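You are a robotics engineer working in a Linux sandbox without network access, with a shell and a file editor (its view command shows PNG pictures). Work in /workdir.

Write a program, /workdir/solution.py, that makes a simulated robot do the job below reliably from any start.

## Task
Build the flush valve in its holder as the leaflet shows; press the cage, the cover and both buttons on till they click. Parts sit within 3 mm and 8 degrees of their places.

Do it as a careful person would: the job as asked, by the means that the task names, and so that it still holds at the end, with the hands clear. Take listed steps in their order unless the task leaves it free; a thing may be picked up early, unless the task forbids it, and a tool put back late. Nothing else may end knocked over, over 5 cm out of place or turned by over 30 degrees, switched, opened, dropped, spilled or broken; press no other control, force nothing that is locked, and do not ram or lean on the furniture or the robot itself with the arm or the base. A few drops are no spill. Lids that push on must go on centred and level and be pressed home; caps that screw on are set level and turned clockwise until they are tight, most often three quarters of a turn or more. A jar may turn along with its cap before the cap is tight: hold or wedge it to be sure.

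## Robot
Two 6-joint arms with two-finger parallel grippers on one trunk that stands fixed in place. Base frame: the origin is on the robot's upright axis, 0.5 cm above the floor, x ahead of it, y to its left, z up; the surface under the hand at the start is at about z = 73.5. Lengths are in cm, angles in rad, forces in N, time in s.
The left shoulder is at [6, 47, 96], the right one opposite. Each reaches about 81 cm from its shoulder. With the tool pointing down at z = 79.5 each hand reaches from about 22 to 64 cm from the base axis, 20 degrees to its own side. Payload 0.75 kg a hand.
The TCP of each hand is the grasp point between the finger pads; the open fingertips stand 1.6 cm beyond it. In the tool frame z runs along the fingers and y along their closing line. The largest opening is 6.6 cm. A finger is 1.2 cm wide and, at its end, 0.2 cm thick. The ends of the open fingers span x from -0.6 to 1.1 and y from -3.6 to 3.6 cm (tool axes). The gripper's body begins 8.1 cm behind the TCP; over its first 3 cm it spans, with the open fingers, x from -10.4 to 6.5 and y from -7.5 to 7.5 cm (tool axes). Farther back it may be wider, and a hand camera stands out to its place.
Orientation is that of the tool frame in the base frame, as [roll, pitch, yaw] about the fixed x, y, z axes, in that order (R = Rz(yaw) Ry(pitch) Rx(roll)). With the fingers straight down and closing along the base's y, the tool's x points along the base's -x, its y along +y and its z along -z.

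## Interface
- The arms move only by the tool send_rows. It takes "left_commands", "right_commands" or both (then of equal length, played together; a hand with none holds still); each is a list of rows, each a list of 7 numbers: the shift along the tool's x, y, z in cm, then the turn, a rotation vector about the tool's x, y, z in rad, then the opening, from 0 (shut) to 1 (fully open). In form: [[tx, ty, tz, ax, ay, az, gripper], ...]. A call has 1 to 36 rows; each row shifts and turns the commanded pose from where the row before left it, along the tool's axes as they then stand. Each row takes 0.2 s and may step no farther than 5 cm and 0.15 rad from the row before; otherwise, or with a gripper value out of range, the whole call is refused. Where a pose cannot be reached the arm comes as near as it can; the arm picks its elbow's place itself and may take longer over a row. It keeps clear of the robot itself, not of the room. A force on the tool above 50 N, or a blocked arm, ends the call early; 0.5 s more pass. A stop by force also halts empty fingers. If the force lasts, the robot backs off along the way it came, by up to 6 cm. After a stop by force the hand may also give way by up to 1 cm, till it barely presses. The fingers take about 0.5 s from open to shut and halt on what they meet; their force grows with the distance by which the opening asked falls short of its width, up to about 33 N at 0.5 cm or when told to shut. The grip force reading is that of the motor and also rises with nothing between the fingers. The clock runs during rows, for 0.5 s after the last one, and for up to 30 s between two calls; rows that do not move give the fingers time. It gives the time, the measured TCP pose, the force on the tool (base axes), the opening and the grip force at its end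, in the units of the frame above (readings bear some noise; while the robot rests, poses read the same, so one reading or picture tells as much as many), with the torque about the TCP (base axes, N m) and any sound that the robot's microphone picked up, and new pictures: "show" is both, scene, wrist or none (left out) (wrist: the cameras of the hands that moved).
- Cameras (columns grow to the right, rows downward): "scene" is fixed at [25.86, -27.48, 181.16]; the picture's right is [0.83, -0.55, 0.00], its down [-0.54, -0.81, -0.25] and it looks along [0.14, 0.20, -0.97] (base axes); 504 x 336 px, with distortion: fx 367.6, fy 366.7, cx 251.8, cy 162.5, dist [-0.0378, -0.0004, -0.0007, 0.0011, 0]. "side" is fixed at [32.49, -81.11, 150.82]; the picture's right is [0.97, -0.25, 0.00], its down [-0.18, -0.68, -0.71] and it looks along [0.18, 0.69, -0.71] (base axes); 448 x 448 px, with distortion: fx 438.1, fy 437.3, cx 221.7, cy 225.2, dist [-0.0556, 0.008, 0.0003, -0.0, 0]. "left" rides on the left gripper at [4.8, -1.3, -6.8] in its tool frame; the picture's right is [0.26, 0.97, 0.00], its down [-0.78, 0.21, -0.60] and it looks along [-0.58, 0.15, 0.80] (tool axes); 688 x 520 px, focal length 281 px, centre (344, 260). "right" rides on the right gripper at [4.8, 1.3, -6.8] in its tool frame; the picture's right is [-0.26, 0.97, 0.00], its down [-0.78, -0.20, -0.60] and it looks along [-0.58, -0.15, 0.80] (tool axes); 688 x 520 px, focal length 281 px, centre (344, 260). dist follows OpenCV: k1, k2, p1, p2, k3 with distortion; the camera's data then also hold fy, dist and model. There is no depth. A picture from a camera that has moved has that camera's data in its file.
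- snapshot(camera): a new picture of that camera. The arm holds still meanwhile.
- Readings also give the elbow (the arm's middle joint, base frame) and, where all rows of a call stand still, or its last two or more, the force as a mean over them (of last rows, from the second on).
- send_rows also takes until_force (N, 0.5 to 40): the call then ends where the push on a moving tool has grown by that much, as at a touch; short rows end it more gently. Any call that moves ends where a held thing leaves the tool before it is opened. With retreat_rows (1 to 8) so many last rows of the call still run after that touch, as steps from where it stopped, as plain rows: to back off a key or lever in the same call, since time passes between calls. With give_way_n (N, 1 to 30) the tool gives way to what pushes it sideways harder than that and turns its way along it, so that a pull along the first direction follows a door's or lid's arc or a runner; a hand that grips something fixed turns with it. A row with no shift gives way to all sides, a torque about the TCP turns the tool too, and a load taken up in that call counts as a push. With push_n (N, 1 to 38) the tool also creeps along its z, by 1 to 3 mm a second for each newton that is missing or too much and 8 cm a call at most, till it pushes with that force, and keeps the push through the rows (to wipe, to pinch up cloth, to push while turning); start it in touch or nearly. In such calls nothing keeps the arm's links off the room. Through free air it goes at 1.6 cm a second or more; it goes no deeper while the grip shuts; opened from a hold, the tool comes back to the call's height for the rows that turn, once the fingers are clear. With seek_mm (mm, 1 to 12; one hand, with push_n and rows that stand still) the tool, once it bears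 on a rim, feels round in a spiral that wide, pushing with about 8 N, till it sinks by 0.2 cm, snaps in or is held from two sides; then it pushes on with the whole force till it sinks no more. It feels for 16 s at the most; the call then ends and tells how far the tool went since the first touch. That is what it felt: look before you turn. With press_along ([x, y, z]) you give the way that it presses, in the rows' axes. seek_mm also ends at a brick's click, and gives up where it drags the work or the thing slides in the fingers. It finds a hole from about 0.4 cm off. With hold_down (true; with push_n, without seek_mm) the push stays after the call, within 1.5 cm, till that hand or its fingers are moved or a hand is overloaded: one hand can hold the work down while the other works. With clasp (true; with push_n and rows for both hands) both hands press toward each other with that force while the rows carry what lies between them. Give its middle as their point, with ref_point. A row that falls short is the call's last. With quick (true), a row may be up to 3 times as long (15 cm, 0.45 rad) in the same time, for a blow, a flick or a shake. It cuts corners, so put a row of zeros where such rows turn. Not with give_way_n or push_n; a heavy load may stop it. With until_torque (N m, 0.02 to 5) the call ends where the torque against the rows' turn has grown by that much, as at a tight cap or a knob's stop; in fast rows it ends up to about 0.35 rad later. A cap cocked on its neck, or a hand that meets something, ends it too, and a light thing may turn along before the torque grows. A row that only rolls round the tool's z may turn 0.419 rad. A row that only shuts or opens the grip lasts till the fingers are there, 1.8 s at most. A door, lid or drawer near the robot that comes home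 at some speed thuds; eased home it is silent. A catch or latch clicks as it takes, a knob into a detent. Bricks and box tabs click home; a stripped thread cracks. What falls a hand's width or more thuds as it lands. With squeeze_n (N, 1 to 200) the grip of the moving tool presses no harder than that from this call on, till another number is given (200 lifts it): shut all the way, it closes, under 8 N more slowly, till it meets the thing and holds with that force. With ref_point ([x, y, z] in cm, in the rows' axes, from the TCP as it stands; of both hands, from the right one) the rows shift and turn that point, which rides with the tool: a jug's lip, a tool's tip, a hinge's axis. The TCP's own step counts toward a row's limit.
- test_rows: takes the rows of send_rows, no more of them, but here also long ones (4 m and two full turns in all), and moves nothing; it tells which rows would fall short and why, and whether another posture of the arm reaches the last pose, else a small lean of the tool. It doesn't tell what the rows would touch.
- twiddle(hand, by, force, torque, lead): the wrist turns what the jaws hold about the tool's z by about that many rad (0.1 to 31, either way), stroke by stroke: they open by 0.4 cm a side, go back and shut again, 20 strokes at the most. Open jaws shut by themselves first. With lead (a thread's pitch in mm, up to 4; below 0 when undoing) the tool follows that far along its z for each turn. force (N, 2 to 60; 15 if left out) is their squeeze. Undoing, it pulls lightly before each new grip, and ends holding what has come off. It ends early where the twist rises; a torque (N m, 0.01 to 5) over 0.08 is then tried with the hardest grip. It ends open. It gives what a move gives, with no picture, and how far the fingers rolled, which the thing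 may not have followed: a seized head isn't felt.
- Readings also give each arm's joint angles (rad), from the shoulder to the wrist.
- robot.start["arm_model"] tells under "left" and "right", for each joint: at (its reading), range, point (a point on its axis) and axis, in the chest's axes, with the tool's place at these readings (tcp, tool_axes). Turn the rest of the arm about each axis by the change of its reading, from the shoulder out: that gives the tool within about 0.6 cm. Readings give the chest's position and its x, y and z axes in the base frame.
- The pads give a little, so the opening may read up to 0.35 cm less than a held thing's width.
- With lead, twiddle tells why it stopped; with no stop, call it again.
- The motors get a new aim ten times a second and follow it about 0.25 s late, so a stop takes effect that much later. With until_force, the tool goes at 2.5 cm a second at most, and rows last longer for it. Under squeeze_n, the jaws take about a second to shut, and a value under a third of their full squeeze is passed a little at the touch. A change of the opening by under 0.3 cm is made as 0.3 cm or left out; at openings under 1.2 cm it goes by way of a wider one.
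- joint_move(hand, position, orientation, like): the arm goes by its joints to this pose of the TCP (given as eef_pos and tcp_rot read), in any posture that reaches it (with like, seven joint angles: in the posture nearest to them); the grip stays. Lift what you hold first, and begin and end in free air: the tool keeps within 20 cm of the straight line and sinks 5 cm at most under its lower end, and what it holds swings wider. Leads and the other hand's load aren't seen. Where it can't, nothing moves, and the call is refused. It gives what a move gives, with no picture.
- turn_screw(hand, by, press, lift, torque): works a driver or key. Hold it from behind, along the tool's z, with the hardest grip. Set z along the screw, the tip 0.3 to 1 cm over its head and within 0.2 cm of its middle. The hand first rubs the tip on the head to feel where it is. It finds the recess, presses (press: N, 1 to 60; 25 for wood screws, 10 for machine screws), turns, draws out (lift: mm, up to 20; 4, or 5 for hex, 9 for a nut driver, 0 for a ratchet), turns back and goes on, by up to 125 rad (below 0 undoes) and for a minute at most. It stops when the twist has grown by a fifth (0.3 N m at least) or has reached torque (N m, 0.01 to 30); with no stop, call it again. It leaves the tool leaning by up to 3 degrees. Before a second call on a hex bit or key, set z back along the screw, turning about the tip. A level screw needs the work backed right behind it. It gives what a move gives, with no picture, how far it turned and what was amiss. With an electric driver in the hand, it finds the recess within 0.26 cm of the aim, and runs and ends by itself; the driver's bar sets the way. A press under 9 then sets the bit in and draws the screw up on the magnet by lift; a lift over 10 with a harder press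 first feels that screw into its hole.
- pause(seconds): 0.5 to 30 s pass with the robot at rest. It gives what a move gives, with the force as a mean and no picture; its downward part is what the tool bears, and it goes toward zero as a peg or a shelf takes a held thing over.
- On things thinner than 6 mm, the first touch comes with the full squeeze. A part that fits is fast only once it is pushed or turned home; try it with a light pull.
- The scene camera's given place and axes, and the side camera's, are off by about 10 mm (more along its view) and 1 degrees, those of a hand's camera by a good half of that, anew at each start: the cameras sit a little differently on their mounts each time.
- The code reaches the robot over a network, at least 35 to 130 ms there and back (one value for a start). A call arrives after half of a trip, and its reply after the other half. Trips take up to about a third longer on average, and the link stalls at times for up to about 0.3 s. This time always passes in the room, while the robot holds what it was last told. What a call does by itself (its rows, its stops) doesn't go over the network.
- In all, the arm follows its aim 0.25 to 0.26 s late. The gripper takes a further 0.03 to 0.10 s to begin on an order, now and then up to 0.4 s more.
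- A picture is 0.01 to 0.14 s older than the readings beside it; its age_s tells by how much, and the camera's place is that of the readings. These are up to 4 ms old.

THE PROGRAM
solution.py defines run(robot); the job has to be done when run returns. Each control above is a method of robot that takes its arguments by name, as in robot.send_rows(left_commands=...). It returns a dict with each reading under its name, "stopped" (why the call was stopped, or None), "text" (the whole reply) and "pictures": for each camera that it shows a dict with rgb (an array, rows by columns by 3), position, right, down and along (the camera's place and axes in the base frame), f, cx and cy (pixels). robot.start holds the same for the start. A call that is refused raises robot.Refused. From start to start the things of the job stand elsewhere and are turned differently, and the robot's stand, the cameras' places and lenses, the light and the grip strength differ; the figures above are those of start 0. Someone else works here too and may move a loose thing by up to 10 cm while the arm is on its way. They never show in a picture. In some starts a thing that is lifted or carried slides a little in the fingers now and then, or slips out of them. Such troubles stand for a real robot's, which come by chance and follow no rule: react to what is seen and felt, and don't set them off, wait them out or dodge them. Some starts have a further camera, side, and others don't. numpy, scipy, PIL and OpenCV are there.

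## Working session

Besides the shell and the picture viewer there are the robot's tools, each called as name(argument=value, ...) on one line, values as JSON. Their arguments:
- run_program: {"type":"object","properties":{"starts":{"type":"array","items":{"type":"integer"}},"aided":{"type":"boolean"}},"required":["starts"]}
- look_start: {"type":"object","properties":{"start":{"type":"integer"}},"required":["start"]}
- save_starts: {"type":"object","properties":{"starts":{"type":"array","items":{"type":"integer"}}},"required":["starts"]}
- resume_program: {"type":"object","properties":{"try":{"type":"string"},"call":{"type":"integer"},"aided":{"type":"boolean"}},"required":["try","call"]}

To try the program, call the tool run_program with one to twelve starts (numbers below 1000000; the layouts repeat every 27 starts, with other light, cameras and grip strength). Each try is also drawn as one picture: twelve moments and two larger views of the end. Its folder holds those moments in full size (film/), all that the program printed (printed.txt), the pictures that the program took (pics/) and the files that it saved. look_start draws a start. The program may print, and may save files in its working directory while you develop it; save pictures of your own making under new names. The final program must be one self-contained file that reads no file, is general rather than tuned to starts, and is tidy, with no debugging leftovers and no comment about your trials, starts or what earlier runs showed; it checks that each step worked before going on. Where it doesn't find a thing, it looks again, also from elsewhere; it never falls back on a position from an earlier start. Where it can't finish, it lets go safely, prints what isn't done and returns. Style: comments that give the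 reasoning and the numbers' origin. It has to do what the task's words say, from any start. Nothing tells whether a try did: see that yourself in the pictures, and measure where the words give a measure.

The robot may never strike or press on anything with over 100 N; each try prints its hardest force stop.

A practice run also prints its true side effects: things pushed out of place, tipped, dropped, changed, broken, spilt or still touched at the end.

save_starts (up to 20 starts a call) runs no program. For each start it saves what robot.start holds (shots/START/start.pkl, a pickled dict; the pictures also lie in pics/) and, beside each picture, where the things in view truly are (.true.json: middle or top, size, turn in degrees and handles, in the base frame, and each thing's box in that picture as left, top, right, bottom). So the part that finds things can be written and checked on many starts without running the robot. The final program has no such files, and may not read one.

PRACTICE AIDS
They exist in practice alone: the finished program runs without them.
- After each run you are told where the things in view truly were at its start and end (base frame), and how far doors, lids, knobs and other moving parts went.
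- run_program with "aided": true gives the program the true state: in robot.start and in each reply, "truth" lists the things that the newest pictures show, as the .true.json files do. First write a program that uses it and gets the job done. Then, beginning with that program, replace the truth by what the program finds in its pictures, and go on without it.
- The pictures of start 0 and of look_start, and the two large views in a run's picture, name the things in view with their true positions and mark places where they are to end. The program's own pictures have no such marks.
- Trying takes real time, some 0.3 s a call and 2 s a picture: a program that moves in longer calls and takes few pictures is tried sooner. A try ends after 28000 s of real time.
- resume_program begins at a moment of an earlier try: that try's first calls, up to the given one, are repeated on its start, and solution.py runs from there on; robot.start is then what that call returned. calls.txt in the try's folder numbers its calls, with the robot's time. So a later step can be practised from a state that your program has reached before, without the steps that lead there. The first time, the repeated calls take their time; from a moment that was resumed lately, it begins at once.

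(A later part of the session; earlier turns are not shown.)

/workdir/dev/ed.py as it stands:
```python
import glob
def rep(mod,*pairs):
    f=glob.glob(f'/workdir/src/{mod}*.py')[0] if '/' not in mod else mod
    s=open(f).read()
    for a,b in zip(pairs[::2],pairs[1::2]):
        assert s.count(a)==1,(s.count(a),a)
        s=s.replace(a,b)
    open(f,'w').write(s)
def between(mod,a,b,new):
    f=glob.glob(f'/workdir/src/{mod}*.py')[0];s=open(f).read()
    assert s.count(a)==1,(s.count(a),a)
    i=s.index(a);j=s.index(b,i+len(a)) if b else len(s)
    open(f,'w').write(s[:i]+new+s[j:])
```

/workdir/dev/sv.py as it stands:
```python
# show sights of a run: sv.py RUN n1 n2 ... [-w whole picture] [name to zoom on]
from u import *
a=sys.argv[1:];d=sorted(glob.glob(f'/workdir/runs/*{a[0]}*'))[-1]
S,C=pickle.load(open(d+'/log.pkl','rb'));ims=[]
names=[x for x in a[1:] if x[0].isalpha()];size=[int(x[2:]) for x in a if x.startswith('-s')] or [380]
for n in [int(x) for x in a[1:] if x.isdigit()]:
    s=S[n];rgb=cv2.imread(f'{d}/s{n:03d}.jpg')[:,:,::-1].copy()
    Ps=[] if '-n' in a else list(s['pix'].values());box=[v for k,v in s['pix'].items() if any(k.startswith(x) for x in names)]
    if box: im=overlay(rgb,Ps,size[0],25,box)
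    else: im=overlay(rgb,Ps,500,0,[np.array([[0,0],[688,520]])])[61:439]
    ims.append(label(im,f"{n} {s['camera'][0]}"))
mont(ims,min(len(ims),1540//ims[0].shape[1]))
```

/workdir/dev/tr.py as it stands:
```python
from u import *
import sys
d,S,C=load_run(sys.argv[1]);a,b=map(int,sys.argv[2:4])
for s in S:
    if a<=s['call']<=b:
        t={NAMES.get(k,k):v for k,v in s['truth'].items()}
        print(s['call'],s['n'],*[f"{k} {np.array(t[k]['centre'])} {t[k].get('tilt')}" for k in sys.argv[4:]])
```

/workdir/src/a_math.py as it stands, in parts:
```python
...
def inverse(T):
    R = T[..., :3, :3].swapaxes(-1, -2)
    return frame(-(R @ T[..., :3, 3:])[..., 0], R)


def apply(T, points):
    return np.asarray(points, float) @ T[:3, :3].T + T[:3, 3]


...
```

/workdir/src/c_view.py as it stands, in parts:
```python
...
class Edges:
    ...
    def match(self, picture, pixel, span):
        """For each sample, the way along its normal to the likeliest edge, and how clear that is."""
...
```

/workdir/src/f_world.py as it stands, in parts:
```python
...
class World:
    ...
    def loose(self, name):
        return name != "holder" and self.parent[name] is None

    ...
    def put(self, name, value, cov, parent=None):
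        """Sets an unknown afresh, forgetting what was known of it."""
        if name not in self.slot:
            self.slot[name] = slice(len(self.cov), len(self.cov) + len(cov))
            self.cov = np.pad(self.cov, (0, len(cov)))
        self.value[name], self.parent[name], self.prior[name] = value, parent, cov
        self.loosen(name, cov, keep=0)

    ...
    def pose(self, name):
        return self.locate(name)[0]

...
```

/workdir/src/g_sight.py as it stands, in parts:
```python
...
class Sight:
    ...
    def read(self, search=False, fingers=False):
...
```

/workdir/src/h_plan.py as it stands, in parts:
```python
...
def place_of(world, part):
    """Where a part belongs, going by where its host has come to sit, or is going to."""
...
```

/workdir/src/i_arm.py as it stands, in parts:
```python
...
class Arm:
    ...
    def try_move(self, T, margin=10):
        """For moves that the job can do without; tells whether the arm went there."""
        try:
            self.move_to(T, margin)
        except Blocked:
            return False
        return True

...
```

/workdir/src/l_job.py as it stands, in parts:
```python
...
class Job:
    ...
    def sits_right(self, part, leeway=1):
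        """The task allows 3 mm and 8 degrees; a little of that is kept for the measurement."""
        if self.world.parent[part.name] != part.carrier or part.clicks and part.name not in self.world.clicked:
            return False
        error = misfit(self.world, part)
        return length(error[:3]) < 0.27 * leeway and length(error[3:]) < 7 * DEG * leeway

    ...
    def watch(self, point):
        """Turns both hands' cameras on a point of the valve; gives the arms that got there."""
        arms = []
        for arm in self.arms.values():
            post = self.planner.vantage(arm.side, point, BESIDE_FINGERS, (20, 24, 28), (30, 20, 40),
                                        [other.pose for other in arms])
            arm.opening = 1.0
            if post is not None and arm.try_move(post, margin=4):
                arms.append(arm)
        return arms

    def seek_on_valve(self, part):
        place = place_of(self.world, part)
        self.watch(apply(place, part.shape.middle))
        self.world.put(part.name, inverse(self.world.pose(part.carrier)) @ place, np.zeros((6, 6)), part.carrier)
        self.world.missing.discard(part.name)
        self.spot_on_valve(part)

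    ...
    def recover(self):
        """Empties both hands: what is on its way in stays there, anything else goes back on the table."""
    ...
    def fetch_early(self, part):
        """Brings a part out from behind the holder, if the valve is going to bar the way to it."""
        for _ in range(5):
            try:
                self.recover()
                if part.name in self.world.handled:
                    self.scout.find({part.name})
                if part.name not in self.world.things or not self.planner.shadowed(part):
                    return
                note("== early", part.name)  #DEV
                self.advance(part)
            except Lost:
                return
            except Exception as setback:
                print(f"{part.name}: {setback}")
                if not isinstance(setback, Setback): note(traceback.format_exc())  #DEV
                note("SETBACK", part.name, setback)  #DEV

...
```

View /tmp/a.png

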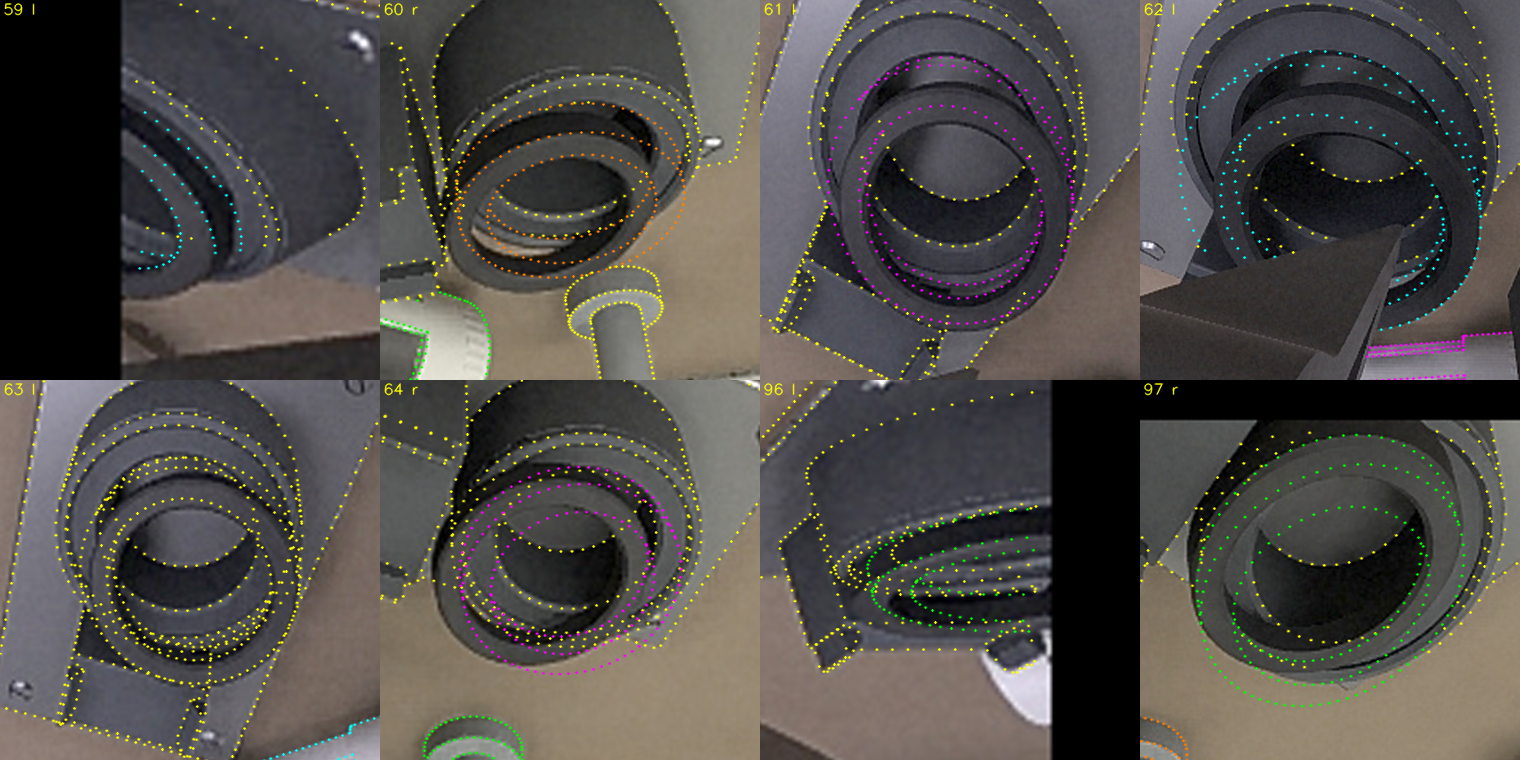

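```bash
cd /workdir && sed -n 60,208p src/c_view.py; cat > /tmp/q.py <<'EOF'
from u import *
S,C=pickle.load(open('/workdir/runs/041_start418/log.pkl','rb'))
for c in C[96:105]: print(c[0],c[1],list(c[2])[:1],c[3].get('left_eef_pos'),c[3].get('right_eef_pos'))
for n in (59,60): print(S[n]['sup']['gasket'])
EOF
dev/py /tmp/q.py
```

```text
class Edges:
    """The edge samples of one solid that a camera can see, with the contrast to expect."""

    def __init__(self, picture, solid, solids, up, most=400):
        shape, T, scale = solid
        local, along, out, keep = shape.edges(inverse(T)[:3, 3] / scale)
        point = apply(T, local * scale)
        keep &= (point[:, 2] > 1.5) & picture.holds(picture.project(point))
        index = np.flatnonzero(keep)
        index = index[np.linspace(0, len(index) - 1, min(len(index), 2 * most)).astype(int)]
        # A sample lifted 0.2 mm off its edge is in view if nothing lies before it.
        lifted = apply(T, (local[index] + 0.02 * out[index]) * scale)
        index = index[first_hit(solids, lifted)[0] > 0.998]
        point = point[index]
        pixel = picture.project(point)
        run = (picture.project(point + 0.01 * along[index] @ T[:3, :3].T) - pixel) / 0.01
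        normal = unit(run)[:, ::-1] * (1, -1)
        # The faces 1.5 px to either side tell the colour step. Light comes from above:
        # upright walls are about 0.4 darker in log brightness than level faces.
        colours = np.array([s[0].colour for s in solids] + [np.log(BACKDROP)])
        shiny = np.array([s[0].shiny for s in solids] + [False])
        reach, which, face = (a.reshape(2, len(index), *a.shape[1:]) for a in first_hit(
            solids, picture.rays(np.r_[pixel + 1.5 * normal, pixel - 1.5 * normal])))
        shade = np.where(which < 0, 0, 0.4 * (face @ up - 1))
        colour = (colours[which] + shade[..., None]) @ OPPONENT.T
        step = colour[0] - colour[1]
        tinted = length(step[:, 1:]) > 0.3
        either_way = ~tinted & ((np.abs(step[:, 0]) < 0.3) | shiny[which].any(0))
        step[:, 0] = np.where(either_way, np.copysign(0.4, step[:, 0]), step[:, 0] * np.where(tinted, 0.4, 1))
        # Creases inside one smooth face (where two pieces of the model meet) don't show.
        with np.errstate(invalid="ignore"):
            seen = ((which[0] != which[1]) | (np.sum(face[0] * face[1], 1) < 0.9)
                    | (np.abs(reach[0] - reach[1]) > 0.5) | shape.shiny)
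        self.index, self.local, self.pixel = index[seen], local[index[seen]], pixel[seen]
        self.normal = normal[seen]
        self.contrast = unit(step[seen]).astype(np.float32)
        self.either_way = either_way[seen].astype(np.float32)
        # Samples closer together than 3 px see the same pixels and share their say.
        self.weight = np.minimum(1, length(run[seen]) * shape.spacing / 3)

    def match(self, picture, pixel, span):
        """For each sample, the way along its normal to the likeliest edge, and how clear that is."""
        steps = np.arange(-int(span) - 2, int(span) + 3)
        strength = picture.strength(self, pixel[:, None] + steps[:, None] * self.normal[:, None])
        before, here, after = strength[:, :-2], strength[:, 1:-1], strength[:, 2:]
        peak = (here >= before) & (here > after) & (here > 0)
        way = steps[1:-1] + np.where(peak, (after - before) / (2 * (2 * here - before - after) + 1e-9), 0)
        merit = np.where(peak, np.sqrt(np.abs(here)), 0) * np.exp(-(way / span) ** 2)
        best = np.arange(len(pixel)), merit.argmax(1)
        return way[best], peak[best] * here[best] ** 2 / (here[best] ** 2 + picture.grain ** 2)

    def shift_scores(self, picture, span, stride=1.5):
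        """The share of the edges found when all are shifted alike, over a square of shifts."""
        steps = np.arange(-int(span / stride), int(span / stride) + 1) * stride
        shifts = np.stack(np.meshgrid(steps, steps), -1).reshape(-1, 2)
        strength = np.maximum(picture.strength(self, self.pixel[:, None] + shifts), 0)
        score = self.weight @ (strength / (strength + 2 * picture.grain)) / self.weight.sum()
        return shifts, score


def pixel_motion(picture, T, local):
    """How the pixels of a solid's points move with a nudge of its pose (points x 2 x 6)."""
    point = apply(T, local)
    lens = np.zeros((len(point), 2, 3))
    lens[:, 0, 0] = lens[:, 1, 1] = 1
    lens[:, :, 2] = -point[:, :2] / point[:, 2:]
    shift = (lens * (picture.f / point[:, 2, None, None])) @ T[:3, :3]
    return np.concatenate([shift, np.cross(local[:, None], shift)], 2)


class Fit:
    """Lays a solid's edges on those in a picture.

    The seven unknowns are a nudge of its pose and a change of its scale; prior is their
    covariance. amount tells how much edge is in view, support which share of it was found.
    """

    def __init__(self, picture, solid, others, up, prior, step=np.zeros(7)):
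        self.picture, self.solid, self.others, self.up = picture, solid, others, up
        self.step, self.support, self.surprise = step, 0.0, 0.0
        if not self._trace():
            return
        # Shadows and blur shift an outline by some 0.3 px, and fatten or thin it
        # by as much, which looks like a change of scale.
        shift = 0.3 * length(solid[1][:3, 3]) / picture.f
        self.slack = np.diag(np.r_[[shift] * 3, [0.3 * DEG] * 3, 0.002 + 0.3 / self.edges.pixel.std(0).sum()] ** 2)
        prior = prior + self.slack
        stiffness = np.linalg.inv(prior)
        span = self._shift(prior)
        rounds = 4 + int(3 * np.log(span / 2))
        for k, span in enumerate(np.maximum(span * 0.72 ** np.arange(rounds), 2)):
            if k % 3 == 1 and not self._trace():
                return
            pixel, motion = self._pixels()
            way, clear = self.edges.match(picture, pixel, span)
            J = np.einsum("ij,ijk->ik", self.edges.normal, motion)
            # A match is trusted to a third of the span that was searched, strays less.
            weight = clear * self.edges.weight / ((span / 3) ** 2 + way ** 2)
            self.information = J.T @ (J * weight[:, None])
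            self.step = self.step + np.linalg.solve(self.information + stiffness,
                                                    J.T @ (weight * way) - stiffness @ self.step)
        say = self.edges.weight * (1 - 0.5 * self.edges.either_way)
        self.found = np.sqrt(clear) * np.exp(-(way / 1.3) ** 2)
        self.support = say @ self.found / say.sum()
        self.pull = stiffness @ self.step
        self.surprise = np.sqrt(self.step @ self.pull)

    @property
    def placed(self):
        shape, T, scale = self.solid
        return shape, T @ nudge(self.step), scale + self.step[6]

    @property
    def merit(self):
        return self.support - 0.004 * self.surprise ** 2

    @property
    def detail(self):
        """A bonus on merit for telling poses apart: a part's plain side fits a picture of its other side, too."""
        return 0.15 * np.log1p(self.amount * self.support)

    def _trace(self):
        self.edges = Edges(self.picture, self.placed, [self.placed] + self.others, self.up)
        self.amount = self.edges.weight.sum()
        return self.amount > 12

    def _pixels(self):
        _, T, scale = self.placed
        local = self.edges.local
        motion = pixel_motion(self.picture, T, local * scale)
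        return (self.picture.project(apply(T, local * scale)),
                np.concatenate([motion, motion[..., :3] @ local[..., None]], 2))

    def _shift(self, prior):
        """Slides the whole outline to where it fits best; gives the span that is left to search."""
        motion = self._pixels()[1]
        mean = motion.mean(0)
        doubt = mean @ prior @ mean.T + np.eye(2)
        span = min(3 * np.sqrt(doubt.diagonal().max()), 45)
        if span > 4:
            shifts, score = self.edges.shift_scores(self.picture, span)
            score -= 0.005 * np.sum(shifts @ np.linalg.inv(doubt) * shifts, 1)
            gain = prior @ mean.T @ np.linalg.inv(doubt)
            self.step = self.step + gain @ shifts[score.argmax()]
            prior = prior - gain @ mean @ prior
        J = np.einsum("ij,ijk->ik", self.edges.normal, motion)
        return np.clip(2.5 * np.sqrt(np.mean(np.sum(J @ prior * J, 1))), 2.5, 50)
97 send_rows ['left_commands'] [50.47, 25.95, 81.32] [52.21, -14.93, 88.66]
98 send_rows ['left_commands'] [50.51, 25.86, 81.98] [52.22, -14.93, 88.66]
99 send_rows ['left_commands'] [49.58, 25.75, 88.28] [52.21, -14.94, 88.66]
100 send_rows ['left_commands'] [50.25, 11.79, 87.9] [52.22, -14.94, 88.66]
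101 send_rows ['left_commands'] [30.1, 42.25, 101.39] [52.21, -14.93, 88.67]
102 send_rows ['right_commands'] [30.09, 42.3, 101.38] [36.83, 4.52, 88.8]
103 snapshot ['camera'] None None
104 snapshot ['camera'] None None
105 send_rows ['right_commands'] [30.09, 42.3, 101.39] [30.25, -42.42, 101.37]
(np.float64(0.7718292704185724), np.float64(3.0638962748934135), np.float64(38.814027824069186))
(np.float64(0.45295955957695444), np.float64(2.8594137170286484), np.float64(170.28200051568328))
```

```bash
cd /workdir && cat > /tmp/e3.py <<'EOF'
from ed import *
rep('l_',
'''            if post is not None and arm.try_move(post, margin=4):
''',
'''            # The first arm sends the second one back, which then comes to its post from its own side.
            if post is not None and arm.try_move(post, margin=0 if arms else np.inf):
''',
'''        place = place_of(self.world, part)
        self.watch(apply(place, part.shape.middle))
        self.world.put(part.name, inverse(self.world.pose(part.carrier)) @ place, np.zeros((6, 6)), part.carrier)
        self.world.missing.discard(part.name)
''',
'''        world, place = self.world, place_of(self.world, part)
        self.watch(apply(place, part.shape.middle))
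        if world.loose(part.name):
            world.put(part.name, inverse(world.pose(part.carrier)) @ place, np.zeros((6, 6)), part.carrier)
        world.missing.discard(part.name)
''',
'''                self.recover()
                if self.sits_right(part):
''',
'''                self.recover()
                if part.name in self.world.missing and not self.world.loose(part.name):
                    self.seek_on_valve(part)
                if self.sits_right(part):
''')
EOF
dev/py /tmp/e3.py; W=140 dev/lg 039_start398 195 235 "settle|aim" | grep -n -B12 -A12 "#108" | head -50; W=140 dev/lg 038_start77 1 9999 "settle|aim" | grep -B10 -A10 "#205 "
```

```text
535 #201 r 3 pipe:0.38/0.9 seat:0.31/1.7 cage:0.26/3.5 blue float:0.03/0.8 green float:0.18/2.3
535 choose [6. 3.1 2.8 2.8 2.6 2.6 3.1 3.1 2.9]
535 choose [2.7 2.5 2.9 2.9 2.9 2.6 2.3 3.1 3.2 4.2 2.9 2.6 2.8 2.8 2.1 3.2 2.7 2.4 2.6 3.3 2.9 3.3 3.1 2.3 2.3 2.5 2.1 2.8 2.7 2.7 2.8 3.1 
535 placed [5.4 6.2] [13.1 -1.1 7.1 -0.3 9.4 -0.4]
535 plan cover left tilt 80 stops 0 costs 1.23 1.58
538 #202 l 4 cage:0.31/2.6
542 #203 l 1 cage:0.39/3.1
543 gap 4.92 expected 5.04 21.60
544 #204 l 1 cover:0.41/0.6 cage:0.33/4.4
544 refit in hand 0.41 0.36
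546 #205 l 1 cover:0.43/0.1 cage:0.24/3.9
546 refit in hand 0.43 0.07
547 #206 r 3 pipe:0.29/2.3 seat:0.33/2.0 cover:0.63/0.9 cage:0.23/2.6 blue float:0.04/0.3 green float:0.13/2.6
547 error [12.2 -0. 6.5 -0.1 8.7 -0.1] [12.4 0.1 6.9 -0.3 8.7 -0.8]
549 #207 l 1 cover:0.42/0.4 cage:0.33/3.4
549 refit in hand 0.42 0.16
550 #208 r 3 pipe:0.32/2.2 seat:0.36/2.3 cover:0.60/0.6 cage:0.28/4.2 green float:0.17/2.6
550 error [12.4 0. 6.9 -0.2 8.8 -0.9] [12.6 0.2 6.7 -0.3 8.6 -0.7]
554 #209 l 3 cover:0.32/3.4 cage:0.37/1.5
555 #210 r 8 cover:0.31/2.1
555 choose [3.1 7.4 7.4 7.3 7.1 2.8 3.4 3.4 3.6]
```

```bash
cd /workdir && W=150 dev/lg 038_start77 480 620 "settle|aim|choose" | head -110; W=140 dev/lg 039_start398 1 9999 "settle|aim" | grep -B8 -A10 "#108 "
```

```text
482 #176 l 1 cage:0.30/1.2
483 gap 4.95 expected 5.04 22.00
484 #177 l 1 cover:0.43/0.7 cage:0.32/1.3
484 refit in hand 0.47 2.86
484 in hand change [1.4 -0. -8.1 -0.1 1.9 0.4] 4.95
486 #178 l 1 cover:0.43/0.2 cage:0.32/1.8
486 refit in hand 0.43 0.14
487 #179 r 1 pipe:0.33/1.5 seat:0.29/1.1 cover:0.30/1.9 cage:0.26/1.6 gasket:0.40/2.6 green float:0.18/2.6
487 error [12.5 -3.2 -0. 1.4 11. 0.5] [12.9 -3. 0.4 1.6 10.9 0.6]
489 #180 l 1 cover:0.45/0.1 cage:0.24/1.4
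490 #181 r 1 pipe:0.31/1.1 seat:0.35/1.9 cover:0.30/1.4 cage:0.30/3.9 gasket:0.39/2.1 blue float:0.09/1.7 green float:0.33/4.0
490 error [12.8 -2.8 0. 1.6 11. 0.8] [13.1 -2.8 0.3 1.6 10.9 0.9]
494 #182 l 3 cover:0.45/3.7 cage:0.23/0.8
495 #183 r 1 pipe:0.36/1.1 seat:0.34/1.9 cover:0.41/3.8 cage:0.29/3.6 gasket:0.41/2.4 green float:0.27/2.8
495 placed [5.6 6.6] [13.2 -1.3 8.1 0.4 9.8 -0.1]
495 plan cover left tilt 80 stops 0 costs 1.07 1.59
498 #184 l 4
501 #185 l 1 cage:0.36/3.8
503 gap 4.92 expected 5.04 22.20
504 #186 l 1 cover:0.42/0.4 cage:0.33/2.1
504 refit in hand 0.44 1.14
506 #187 l 1 cover:0.41/0.6 cage:0.33/2.0
506 refit in hand 0.41 0.40
507 #188 r 3 pipe:0.37/1.8 seat:0.33/1.8 cover:0.68/2.9 cage:0.29/3.7 blue float:0.06/1.5 green float:0.26/3.5
507 error [11.4 -2.6 7.5 1.1 10. -0. ] [12.5 -2.3 8.2 1.3 10.3 0.6]
509 #189 l 1 cover:0.42/1.2 cage:0.33/1.9
509 refit in hand 0.41 0.51
509 in hand change [0.6 0.2 0.6 0.1 -1.9 0. ] 4.92
510 #190 r 2 pipe:0.32/1.2 seat:0.33/1.4 cover:0.65/2.0 cage:0.35/4.1 gasket:0.38/1.0 blue float:0.08/0.9 green float:0.36/3.8
510 error [12.5 -2.6 8.1 1.4 10.4 0.6] [12.6 -2.1 8.2 1.3 9.2 0. ]
514 #191 l 3 cover:0.39/2.0 cage:0.24/0.9 tube:0.29/2.4
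515 #192 r 3 pipe:0.39/2.4 seat:0.34/3.2 cage:0.29/3.2 blue float:0.06/1.5 green float:0.31/4.0
515 placed [5. 6.2] [11.7 -0.5 7.9 -0.6 8.4 0. ]
515 plan cover left tilt 80 stops 0 costs 1.15 1.58
518 #193 l 4
521 #194 l 1 cage:0.35/3.5
523 gap 4.92 expected 5.04 22.10
524 #195 l 0 cover:0.40/0.7 cage:0.34/3.2
524 refit in hand 0.52 2.67
524 in hand change [2.1 0. -7.2 0.1 0.5 0.4] 4.92
526 #196 l 1 cover:0.50/0.3 cage:0.33/3.2
527 #197 r 1 pipe:0.34/2.3 seat:0.34/2.3 cover:0.29/1.4 cage:0.29/3.7 gasket:0.37/1.5 green float:0.26/3.3
527 error [12.1 -0.9 0.3 -0.3 8.3 0.7] [12.2 -0.8 0.1 -0.2 8.5 1.2]
529 #198 l 1 cover:0.50/0.1 cage:0.31/2.8
530 #199 r 2 pipe:0.36/2.4 seat:0.37/2.4 cover:0.29/1.5 cage:0.32/3.8 blue float:0.07/1.0 green float:0.29/3.8
530 error [12. -1. 0.1 -0.1 8.6 1.2] [12.1 -0.9 -0.1 -0.1 8.7 1.1]
534 #200 l 3 cover:0.41/3.1 cage:0.25/1.2
535 #201 r 3 pipe:0.38/0.9 seat:0.31/1.7 cage:0.26/3.5 blue float:0.03/0.8 green float:0.18/2.3
535 placed [5.4 6.2] [13.1 -1.1 7.1 -0.3 9.4 -0.4]
535 plan cover left tilt 80 stops 0 costs 1.23 1.58
538 #202 l 4 cage:0.31/2.6
542 #203 l 1 cage:0.39/3.1
543 gap 4.92 expected 5.04 21.60
544 #204 l 1 cover:0.41/0.6 cage:0.33/4.4
544 refit in hand 0.41 0.36
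546 #205 l 1 cover:0.43/0.1 cage:0.24/3.9
546 refit in hand 0.43 0.07
547 #206 r 3 pipe:0.29/2.3 seat:0.33/2.0 cover:0.63/0.9 cage:0.23/2.6 blue float:0.04/0.3 green float:0.13/2.6
547 error [12.2 -0. 6.5 -0.1 8.7 -0.1] [12.4 0.1 6.9 -0.3 8.7 -0.8]
549 #207 l 1 cover:0.42/0.4 cage:0.33/3.4
549 refit in hand 0.42 0.16
550 #208 r 3 pipe:0.32/2.2 seat:0.36/2.3 cover:0.60/0.6 cage:0.28/4.2 green float:0.17/2.6
550 error [12.4 0. 6.9 -0.2 8.8 -0.9] [12.6 0.2 6.7 -0.3 8.6 -0.7]
554 #209 l 3 cover:0.32/3.4 cage:0.37/1.5
555 #210 r 8 cover:0.31/2.1
555 placed [7.4 7. ] [0.1 0.3 0.2 -0.2 0.3 -0.2]
555 == funnel
555 plan funnel right tilt 50 stops 0 costs 0.04 1.07
557 #211 r 8
561 #212 r 7
564 gap 3.81 expected 3.96 22.50
566 #213 r 7 funnel:0.89/0.3
569 #214 r 3 funnel:0.83/0.1
570 #215 l 10 funnel:0.97/0.6
570 error [-11.2 2.2 41.9 1.6 0.7 -0. ] [-11.5 1.7 39.9 1.7 0.8 -0. ]
571 sink 0 [-2. -1.1 33.6 0.2 0.4 -0. ] [-1.5, -2.2, 0.2] 3.81
572 sink 1 [0.9 -3.7 18.3 -0.7 -0.4 -0. ] [-4.5, -6.0, -0.8] 3.81
573 #216 r 3 funnel:0.84/0.5
574 #217 l 10 funnel:0.88/2.0
574 error [0.9 -3.7 18.3 -0.7 -0.4 -0. ] [0.4 -3.8 18.3 -1.1 -0.5 -0. ]
577 sink 0 [0.6 -1.5 6. 0.2 0.2 -0. ] [-0.1, 1.5, 2.3] 3.81
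578 sink 0 [0.6 -0.2 5. 0. 0.1 -0. ] [-4.8, -7.4, -0.5] 3.81
580 #218 r 4 funnel:0.89/1.2
580 in hand change [-0.1 1.1 -0. 2.8 0.5 -0. ] 3.81
581 #219 l 9 funnel:0.90/1.8
581 error [0.6 -0.2 5.1 0. 0.1 -0. ] [-0.2 0.9 4.9 2.5 0.3 -0. ]
582 sink 0 [-0.5 -0.5 -0. 0.3 0.1 -0. ] [-4.5, -7.2, 0.0] 3.81
585 #220 r 4 funnel:0.86/0.5
586 #221 l 9 funnel:0.90/2.0
586 error [0.9 1.9 -0.2 0.8 0.2 -0. ] [0.2 1.4 -0.4 -0.2 0.2 0. ]
590 #222 l 9
591 #223 r 3
591 placed [8.9 8.6] [0.3 1.1 -0.4 -0.7 -0.4 -0. ]
591 == big button
591 plan big button left tilt 20 stops 0 costs 0.00 2.49
594 #224 l 3
598 #225 l 2
601 gap 2.16 expected 2.19 22.00
603 #226 l 1 big button:0.72/0.8
606 #227 l 8 big button:0.72/1.6
606 in hand change [0.4 -0.1 -0.1 0.1 -1.3 1.4] 2.16
607 #228 r 8 big button:0.69/1.3
607 error [4.9 -0. 26.1 0.2 -0.9 0.4] [5.4 0.4 27. 0.3 -2.1 1.7]
608 sink 0 [-0.3 -0.3 19.2 -0.1 0.2 0.3] [5.4, -4.8, -0.9] 2.16
609 sink 0 [-0.2 -0.8 16.1 -0.3 0.3 -0.1] [0.1, -0.7, 2.0] 2.16
610 #229 l 8 big button:0.74/1.6
611 #230 r 8 big button:0.70/1.1
611 error [-0.2 -0.8 16.1 -0.3 0.3 -0.1] [-0.1 -0.6 15.6 -0.1 -0.1 0.3]
613 sink 0 [-0.2 -0.2 1.4 0. 0.1 0.1] [1.9, -2.1, 5.3] 2.16
615 #231 l 8 big button:0.74/0.8
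261 sink 0 [0.3 -1.4 45.7 -0.6 0. 0. ] [-4.7, 5.4, 0.7] 3.92
262 sink 2 [-0.2 -1. 37.4 -0.3 0.1 0. ] [0.9, -0.8, 2.1] 3.92
263 sink 2 [0.5 1.1 26.7 -0.1 -0.1 -0. ] [2.0, -1.8, 1.2] 3.92
264 sink 0 [-0.8 -1. 21.2 -0.4 0.2 0. ] [-5.2, 6.9, 1.3] 3.92
265 sink 1 [0. 0.3 10.6 -0.1 -0.1 -0. ] [-1.9, 2.3, 1.5] 3.92
266 sink 0 [-0.6 1.4 1.5 0. 0.2 -0. ] [-2.3, 4.1, 1.0] 3.92
267 sink 0 [0.7 -0. 1.7 -0.2 -0.1 -0. ] [-4.4, 7.0, 0.4] 3.92
268 sink 4 [1. 0. -0.2 -0. 0. 0. ] [-2.7, 3.6, 4.1] 3.92
271 #108 l 7 tube:0.33/3.9 green float:0.62/1.3 seal:0.29/3.2
271 in hand change [-0.1 1.4 0.3 1.4 0.5 1.1] 3.92
272 #109 r 7 tube:0.30/3.2 green float:0.58/1.6
272 error [-0.9 -3.6 1.5 -1. 0.2 0. ] [-0.9 -3.2 0.9 0.5 0.5 -0. ]
276 #110 l 10 gasket:0.35/2.7
277 #111 r 9
277 placed [8.6 7.1] [0. -0.7 -0.3 0.2 0.1 -0. ]
277 == blue float
277 plan blue float right tilt 30 stops 0 costs 0.01 1.44
280 #112 r 6
283 #113 r 1 holder:0.37/2.2
```

```bash
cd /workdir && W=150 dev/lg 038_start77 425 481 "settle|aim|choose" | tail -52; dev/py dev/tr.py 038_start77 440 560 seat | awk '{k=$4$5$6; if(k!=p)print; p=k}' | head -30; dev/py dev/sv.py 038_start77 171 173 174 183 192 210 seat cover holder -s380
```

```text
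427 #154 l 10
430 #155 l 7
431 gap 4.95 expected 5.05 22.00
433 #156 l 9 cover:0.64/0.6
436 #157 l 8 cover:0.57/0.2
437 #158 r 10 cover:0.66/1.4
437 error [-3.4 3.2 52.6 0. 0.4 0.8] [-3.5 3.2 52.9 0.3 0.6 0.9]
438 sink 0 [-1.5 -0.7 39.9 -0.2 0.6 0.3] [7.4, -5.1, 0.3] 4.95
439 sink 0 [-1.6 -0.3 36.3 -0. 0.5 0. ] [2.2, -2.1, 0.2] 4.95
440 #159 l 8 cover:0.56/0.4
441 #160 r 10 cover:0.61/1.3
441 error [-1.6 -0.3 36.3 -0. 0.5 0. ] [-1.3 -0. 36.3 -0.2 0.5 0. ]
443 sink 0 [-1.2 -0.1 18.6 0.1 0.3 0.3] [4.6, -2.6, 0.1] 4.95
445 #161 l 7 cover:0.57/0.4 cage:0.35/1.4
446 #162 r 10 cover:0.51/1.5
446 error [-2. -0.7 16.3 -0. 0.3 0.3] [-2.1 -1.1 15.2 -0. 0.3 0.4]
447 #163 l 7 cover:0.58/0.7 cage:0.35/1.9
448 #164 r 10 cover:0.50/1.0
448 error [-0.9 -2.2 15.5 -0.2 0.5 0.6] [-0.9 -2.3 15.6 -0.1 0.6 0.4]
453 sink 0 [-1.2 -0.3 4.6 0.2 0. -0. ] [0.2, -0.9, 4.0] 4.95
454 sink 2 [-0.8 -0.1 4.7 0.2 -0.2 0.1] [-5.7, 4.2, 4.3] 4.95
455 sink 4 [-0.9 -0.4 4.5 0.2 -0.1 0.1] [-3.7, 1.9, 4.7] 4.95
457 #165 l 7 cover:0.61/0.4 cage:0.38/1.7
458 #166 r 10 cover:0.57/0.7
458 error [-0.9 -0.7 4.6 0.1 -0.1 -0. ] [-0.8 -0.8 4.7 -0.3 0.3 -0.2]
460 #167 l 6 cover:0.59/0.5 cage:0.31/2.5
461 #168 r 6 seat:0.34/1.4 cover:0.53/0.9 cage:0.40/1.9
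461 error [-0.9 -3.1 16.3 -0.8 0.7 -0.3] [-0.3 -2.9 16.6 -1. 0.5 -0.3]
466 !! {'heard': 'snap'}
466 sink 0 [0. 3.5 11.3 0.9 -0.3 0.1] [2.0, -1.2, 14.5] 4.95
468 #169 l 4 cover:0.50/2.2 seat:0.43/3.2 cage:0.28/1.7 gasket:0.35/2.0 green float:0.16/2.6
468 in hand change [-0.8 -0.7 0. -2.4 2.8 2. ] 4.95
469 #170 r 4 seat:0.32/1.5 cover:0.41/2.0 cage:0.37/2.4 green float:0.37/1.7
469 error [0.1 3.7 11.4 0.9 -0.4 0.2] [-0.7 2.4 11.3 -1.5 2.3 2.2]
471 #171 l 4 cover:0.61/2.1 pipe:0.39/0.9 cage:0.27/2.6 gasket:0.33/2.5 green float:0.33/3.5
471 in hand change [-0.1 -0.1 0. -0. 0.4 -2.6] 4.95
472 #172 r 5 seat:0.30/1.1 cover:0.42/1.3 cage:0.37/2.0 green float:0.40/1.1
472 error [0.5 -0.5 11.2 -0.5 2.8 2.5] [1. -0.3 11.6 -0.6 3.3 -0.2]
476 #173 l 3 cover:0.27/2.4 pipe:0.23/2.4 cage:0.25/2.9
477 #174 r 3 seat:0.39/1.4 pipe:0.39/2.2 cover:0.31/1.4 cage:0.28/2.6 green float:0.27/2.6
477 placed [6.9 5.4] [12.9 -3.9 8.2 1.7 9.6 0.2]
477 plan cover left tilt 80 stops 0 costs 1.10 1.58
479 #175 l 4 cage:0.25/1.6 tube:0.23/1.2
440 159 seat [52.  11.5 81.9] 0
445 161 seat [52.  11.5 81.8] 0
460 167 seat [51.9 11.7 82.9] 2
468 169 seat [52.1 11.9 82.9] 3
476 173 seat [51.9 11.3 82.5] 9
486 178 seat [51.9 11.2 82.5] 9
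504 186 seat [51.8 11.2 82.5] 9
514 191 seat [52.  11.2 82.4] 8
524 195 seat [51.9 11.2 82.5] 8
526 196 seat [51.9 11.2 82.4] 8
544 204 seat [52.  11.1 82.4] 8
554 209 seat [52.  11.5 81.8] 0
```

View /tmp/a.png

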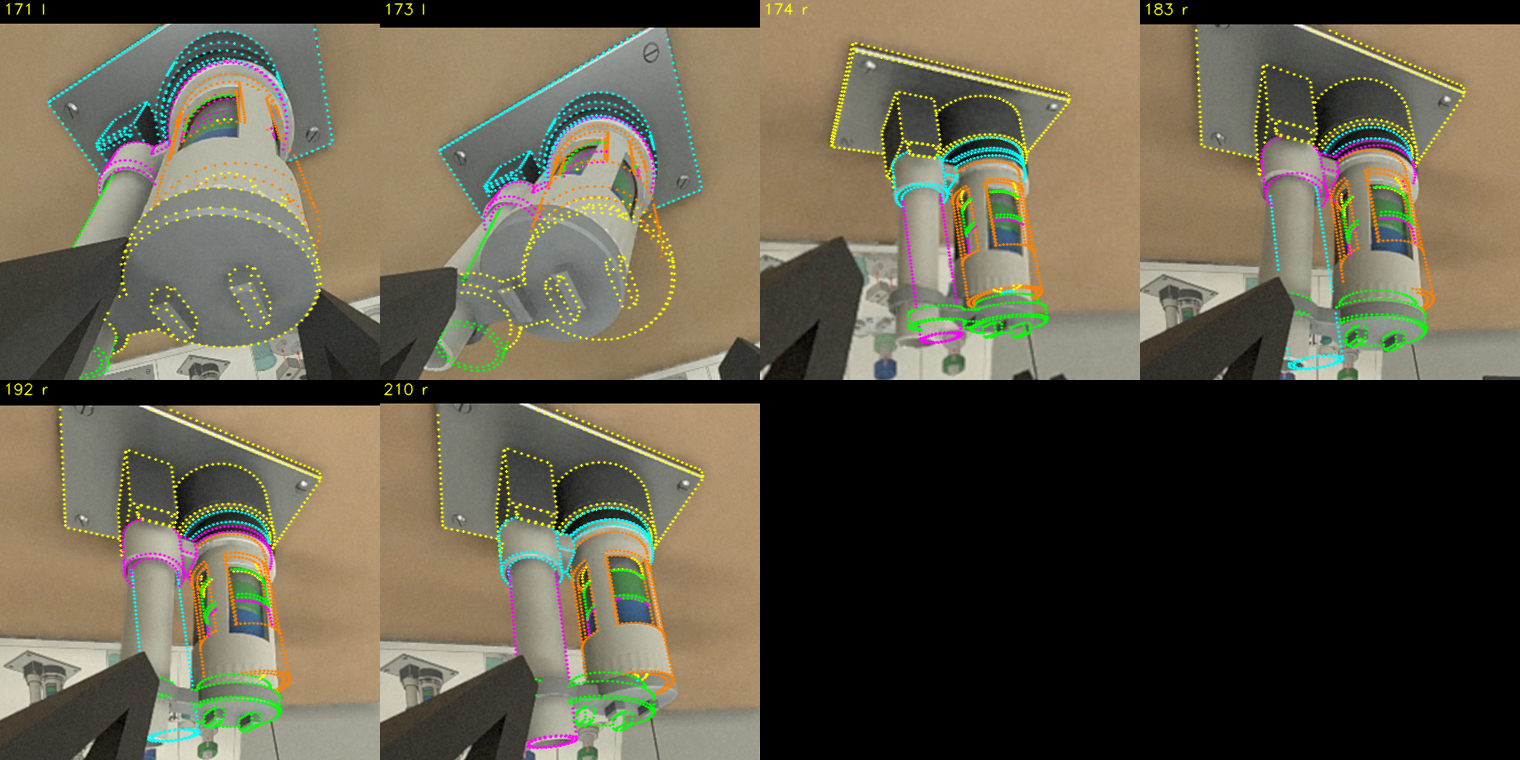

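```bash
cd /workdir && cat dev/tr.py; cat > dev/lifted.py <<'EOF'
# moments at which the seat stood lifted or tilted after it was fitted
from u import *
import re,os
for d in sorted(sum((glob.glob(f'/workdir/runs/{a}*') for a in sys.argv[1:]),[])):
    if not os.path.exists(d+'/log.pkl'): continue
    S,C=pickle.load(open(d+'/log.pkl','rb'));L=open(d+'/log.txt').read().split('\n')
    st=[(int(l.split()[0]),l.split('== ')[1]) for l in L if re.match(r'\d+ == ',l)]
    t0=[c for c,n in st if n=='seal']
    if not t0 or 'valve seat' not in S[-1]['truth']: continue
    R=[(s['call'],s['truth']['valve seat']) for s in S if s['call']>t0[0]]
    z0=np.median([t['middle'][2] for c,t in R]);placed={int(l.split()[0]) for l in L if ' placed ' in l}
    ev={}
    for c,t in R:
        tilt=t.get('tilt',t.get('tilted',t.get('tilt_deg',0)));dz=t['middle'][2]-z0
        if dz>0.35: ev.setdefault([n for k,n in st if k<c][-1],[]).append((c,round(dz,1),c in placed))
    print(os.path.basename(d),' | '.join(f"{n} {e[0][0]}-{e[-1][0]} max {max(x[1] for x in e)} {'LET GO' if any(x[2] for x in e) else ''}" for n,e in ev.items())) if ev else None
EOF
dev/py dev/lifted.py 03 040; ls -d runs/03* runs/040* | wc -l
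```

```text
from u import *
import sys
d,S,C=load_run(sys.argv[1]);a,b=map(int,sys.argv[2:4])
for s in S:
    if a<=s['call']<=b:
        t={NAMES.get(k,k):v for k,v in s['truth'].items()}
        print(s['call'],s['n'],*[f"{k} {np.array(t[k]['centre'])} {t[k].get('tilt')}" for k in sys.argv[4:]])
108Traceback (most recent call last):
  File "/workdir/dev/lifted.py", line 11, in <module>
    z0=np.median([t['middle'][2] for c,t in R]);placed={int(l.split()[0]) for l in L if ' placed ' in l}
                  ~^^^^^^^^^^
KeyError: 'middle'
```

```bash
cd /workdir && sed -i "s/t\['middle'\]/t['centre']/g" dev/lifted.py && dev/py dev/lifted.py 02 03 040; ls -d runs/02* runs/03* runs/040* | wc -l
```

```text
020_start86 seal 291-294 max 1.3 
020_start94 seal 139-140 max 0.8 LET GO
024_start120 pipe 346-347 max 1.0 
026_start162 seal 144-145 max 1.1 
027_start193 pipe 349-376 max 1.2 
031_start226 seal 125-129 max 1.3 
031_start229 big button 610-625 max 12.9 LET GO
033_start243 cover 459-460 max 1.1 
033_start275 funnel 460-461 max 1.0 
034_start306 pipe 380-381 max 1.1 
035_start326 small button 643-679 max 0.7 LET GO
038_start77 cover 460-550 max 1.0 LET GO
040_start410 seal 125-126 max 1.2 
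203
```

```bash
cd /workdir && W=130 dev/lg 035_start326 630 705 "settle|aim|choose|#" | head -50; dev/py dev/tr.py 035_start326 630 720 seat | awk '{k=$4$5$6; if(k!=p)print; p=k}' | head
```

```text
633 placed [6.6 6.7] [0.2 -0.7 1.2 -1. 0.6 1.8]
633 plan press small button 1 20.00 [1.7 1.7]
651 sink 3 [-0.7 -1.5 0.5 -0.2 -0.4 0.1] [3.3, 0.3, 10.7] 0.00
652 sink 7 [-1.6 -1.5 0.3 -0.1 -0.2 -0.2] [-4.1, -4.5, 13.2] 0.00
653 sink 10 [-1.2 -3.1 0.3 -0.3 -0.1 -0.5] [-4.7, -5.2, 16.3] 0.00
654 sink 14 [-0.6 -1.5 0. -0.1 -0.3 0.2] [1.9, -0.7, 21.0] 0.00
655 sink 17 [-0.9 -1.7 -0.3 -0.3 -0. -0.1] [-4.7, -4.9, 25.1] 0.00
656 sink 21 [-0.6 -0.2 -0.2 -0.1 0.1 -0.3] [-4.7, -4.4, 23.6] 0.00
657 sink 24 [-0.5 -0.1 -0.2 -0.1 0. -0.1] [-3.0, -4.1, 27.1] 0.00
658 sink 28 [-0.5 -0.4 -0.5 -0.3 0.1 0.2] [-2.4, -4.7, 32.5] 0.00
659 sink 31 [-0.4 -0.2 -0.5 -0.3 0.1 0.2] [-0.3, -2.8, 33.8] 0.00
660 sink 35 [-0.6 0.2 -0.5 -0.1 0.2 0.2] [-3.4, -3.4, 36.4] 0.00
661 sink 36 [-0.6 0.2 -0.5 -0.1 0.2 0.2] [-4.5, -4.8, 34.2] 0.00
666 placed [7.2 4.4] [5.4 4.9 4.4 -3.9 11.8 -1. ]
666 plan small button right tilt 25 stops 0 costs 9.66 4.92
673 gap 3.28 expected 3.24 31.50
674 refit in hand 0.35 2.03
676 refit in hand 0.37 2.84
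677 error [6.3 1.5 4.4 -5.4 11.6 0.9] [9. 2. 4.1 -2. -0.6 3.8]
678 refit in hand 0.34 2.47
679 error [8.6 1.7 4.1 -1.9 -0.7 3.5] [10.1 1.9 4. -0.6 -6.5 4.6]
681 sink 0 [0.8 -0.8 3.6 -0.2 -0.1 -0.1] [-2.9, -1.8, 0.9] 3.26
682 sink 4 [-1.7 -1.5 2.6 -0.2 -0.2 -0. ] [5.1, 3.2, 9.2] 3.26
683 sink 4 [-1.6 -1.5 2.6 -0.1 -0.1 -0. ] [-6.2, -7.6, 4.2] 3.26
685 in hand change [2.1 -0.8 -1.4 -2.9 -0.4 0.8] 3.26
686 error [-1.6 -1.5 2.7 -0. -0.1 -0.1] [-0.7 -1.6 2.3 -2.3 -0.7 1.2]
687 sink 0 [0.2 -0.3 2.7 -0.3 -0.3 -0. ] [-6.2, -6.7, 0.8] 3.26
688 sink 4 [0.2 -0.5 2.4 -0.2 -0.4 -0.2] [-4.6, -4.9, 5.7] 3.26
689 sink 8 [-0.1 -0.8 1.8 -0.2 -0.2 0. ] [-6.7, -5.6, 9.4] 3.25
690 sink 9 [-0.1 -0.7 1.7 -0.2 -0.1 0.1] [-4.3, -3.9, 10.0] 3.25
691 sink 13 [-0. -0.7 1.7 -0.1 -0.1 -0.1] [-3.9, -5.0, 16.4] 3.25
692 sink 16 [-0.3 -0.3 1.4 -0.1 -0.1 0. ] [2.3, 0.2, 21.5] 3.25
693 sink 20 [-0.2 -0.4 1.4 -0.1 -0.1 -0.1] [-4.1, -6.6, 21.1] 3.25
695 in hand change [-0. -0.7 -0.3 -2.1 1.5 -2.2] 3.25
696 error [0.6 -1. 2.5 -0. -0.1 0.1] [-0.1 -1.5 2.4 -1.2 1.5 -1.5]
698 sink 0 [-1.1 -1.2 2.4 -0.4 -0.1 -0.1] [2.9, 1.8, 4.6] 3.25
699 sink 4 [-1. -1.1 2.3 -0.2 0.1 -0. ] [-4.7, -5.6, 5.6] 3.25
700 sink 8 [-0.9 -1. 1.5 -0.1 -0.2 -0.1] [-2.7, -4.9, 13.2] 3.25
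701 sink 8 [-0.5 -1.4 1.5 0.1 0.2 -0.1] [-6.7, -6.7, 10.8] 3.23
702 sink 12 [-0.9 -0.9 1.3 -0.2 -0.2 -0.2] [5.0, 3.5, 11.2] 3.23
703 sink 16 [-0.8 -1.2 1.2 -0.2 -0. 0. ] [-5.1, -6.4, 17.2] 3.23
704 sink 20 [-0.8 -1.3 1.2 -0.1 0.2 0. ] [-5.5, -7.2, 20.5] 3.23
705 sink 24 [-1.2 -0.8 1.2 -0.1 0.2 0. ] [5.0, 3.5, 20.0] 3.23
632 214 seat [49.1 -6.3 81.4] 0
643 218 seat [49.7 -5.6 82.1] 10
665 220 seat [49.  -5.8 81.8] 6
685 229 seat [49.  -6.2 81.4] 0
695 231 seat [48.9 -6.2 81.4] 0
709 233 seat [49.  -6.2 81.4] 0
```

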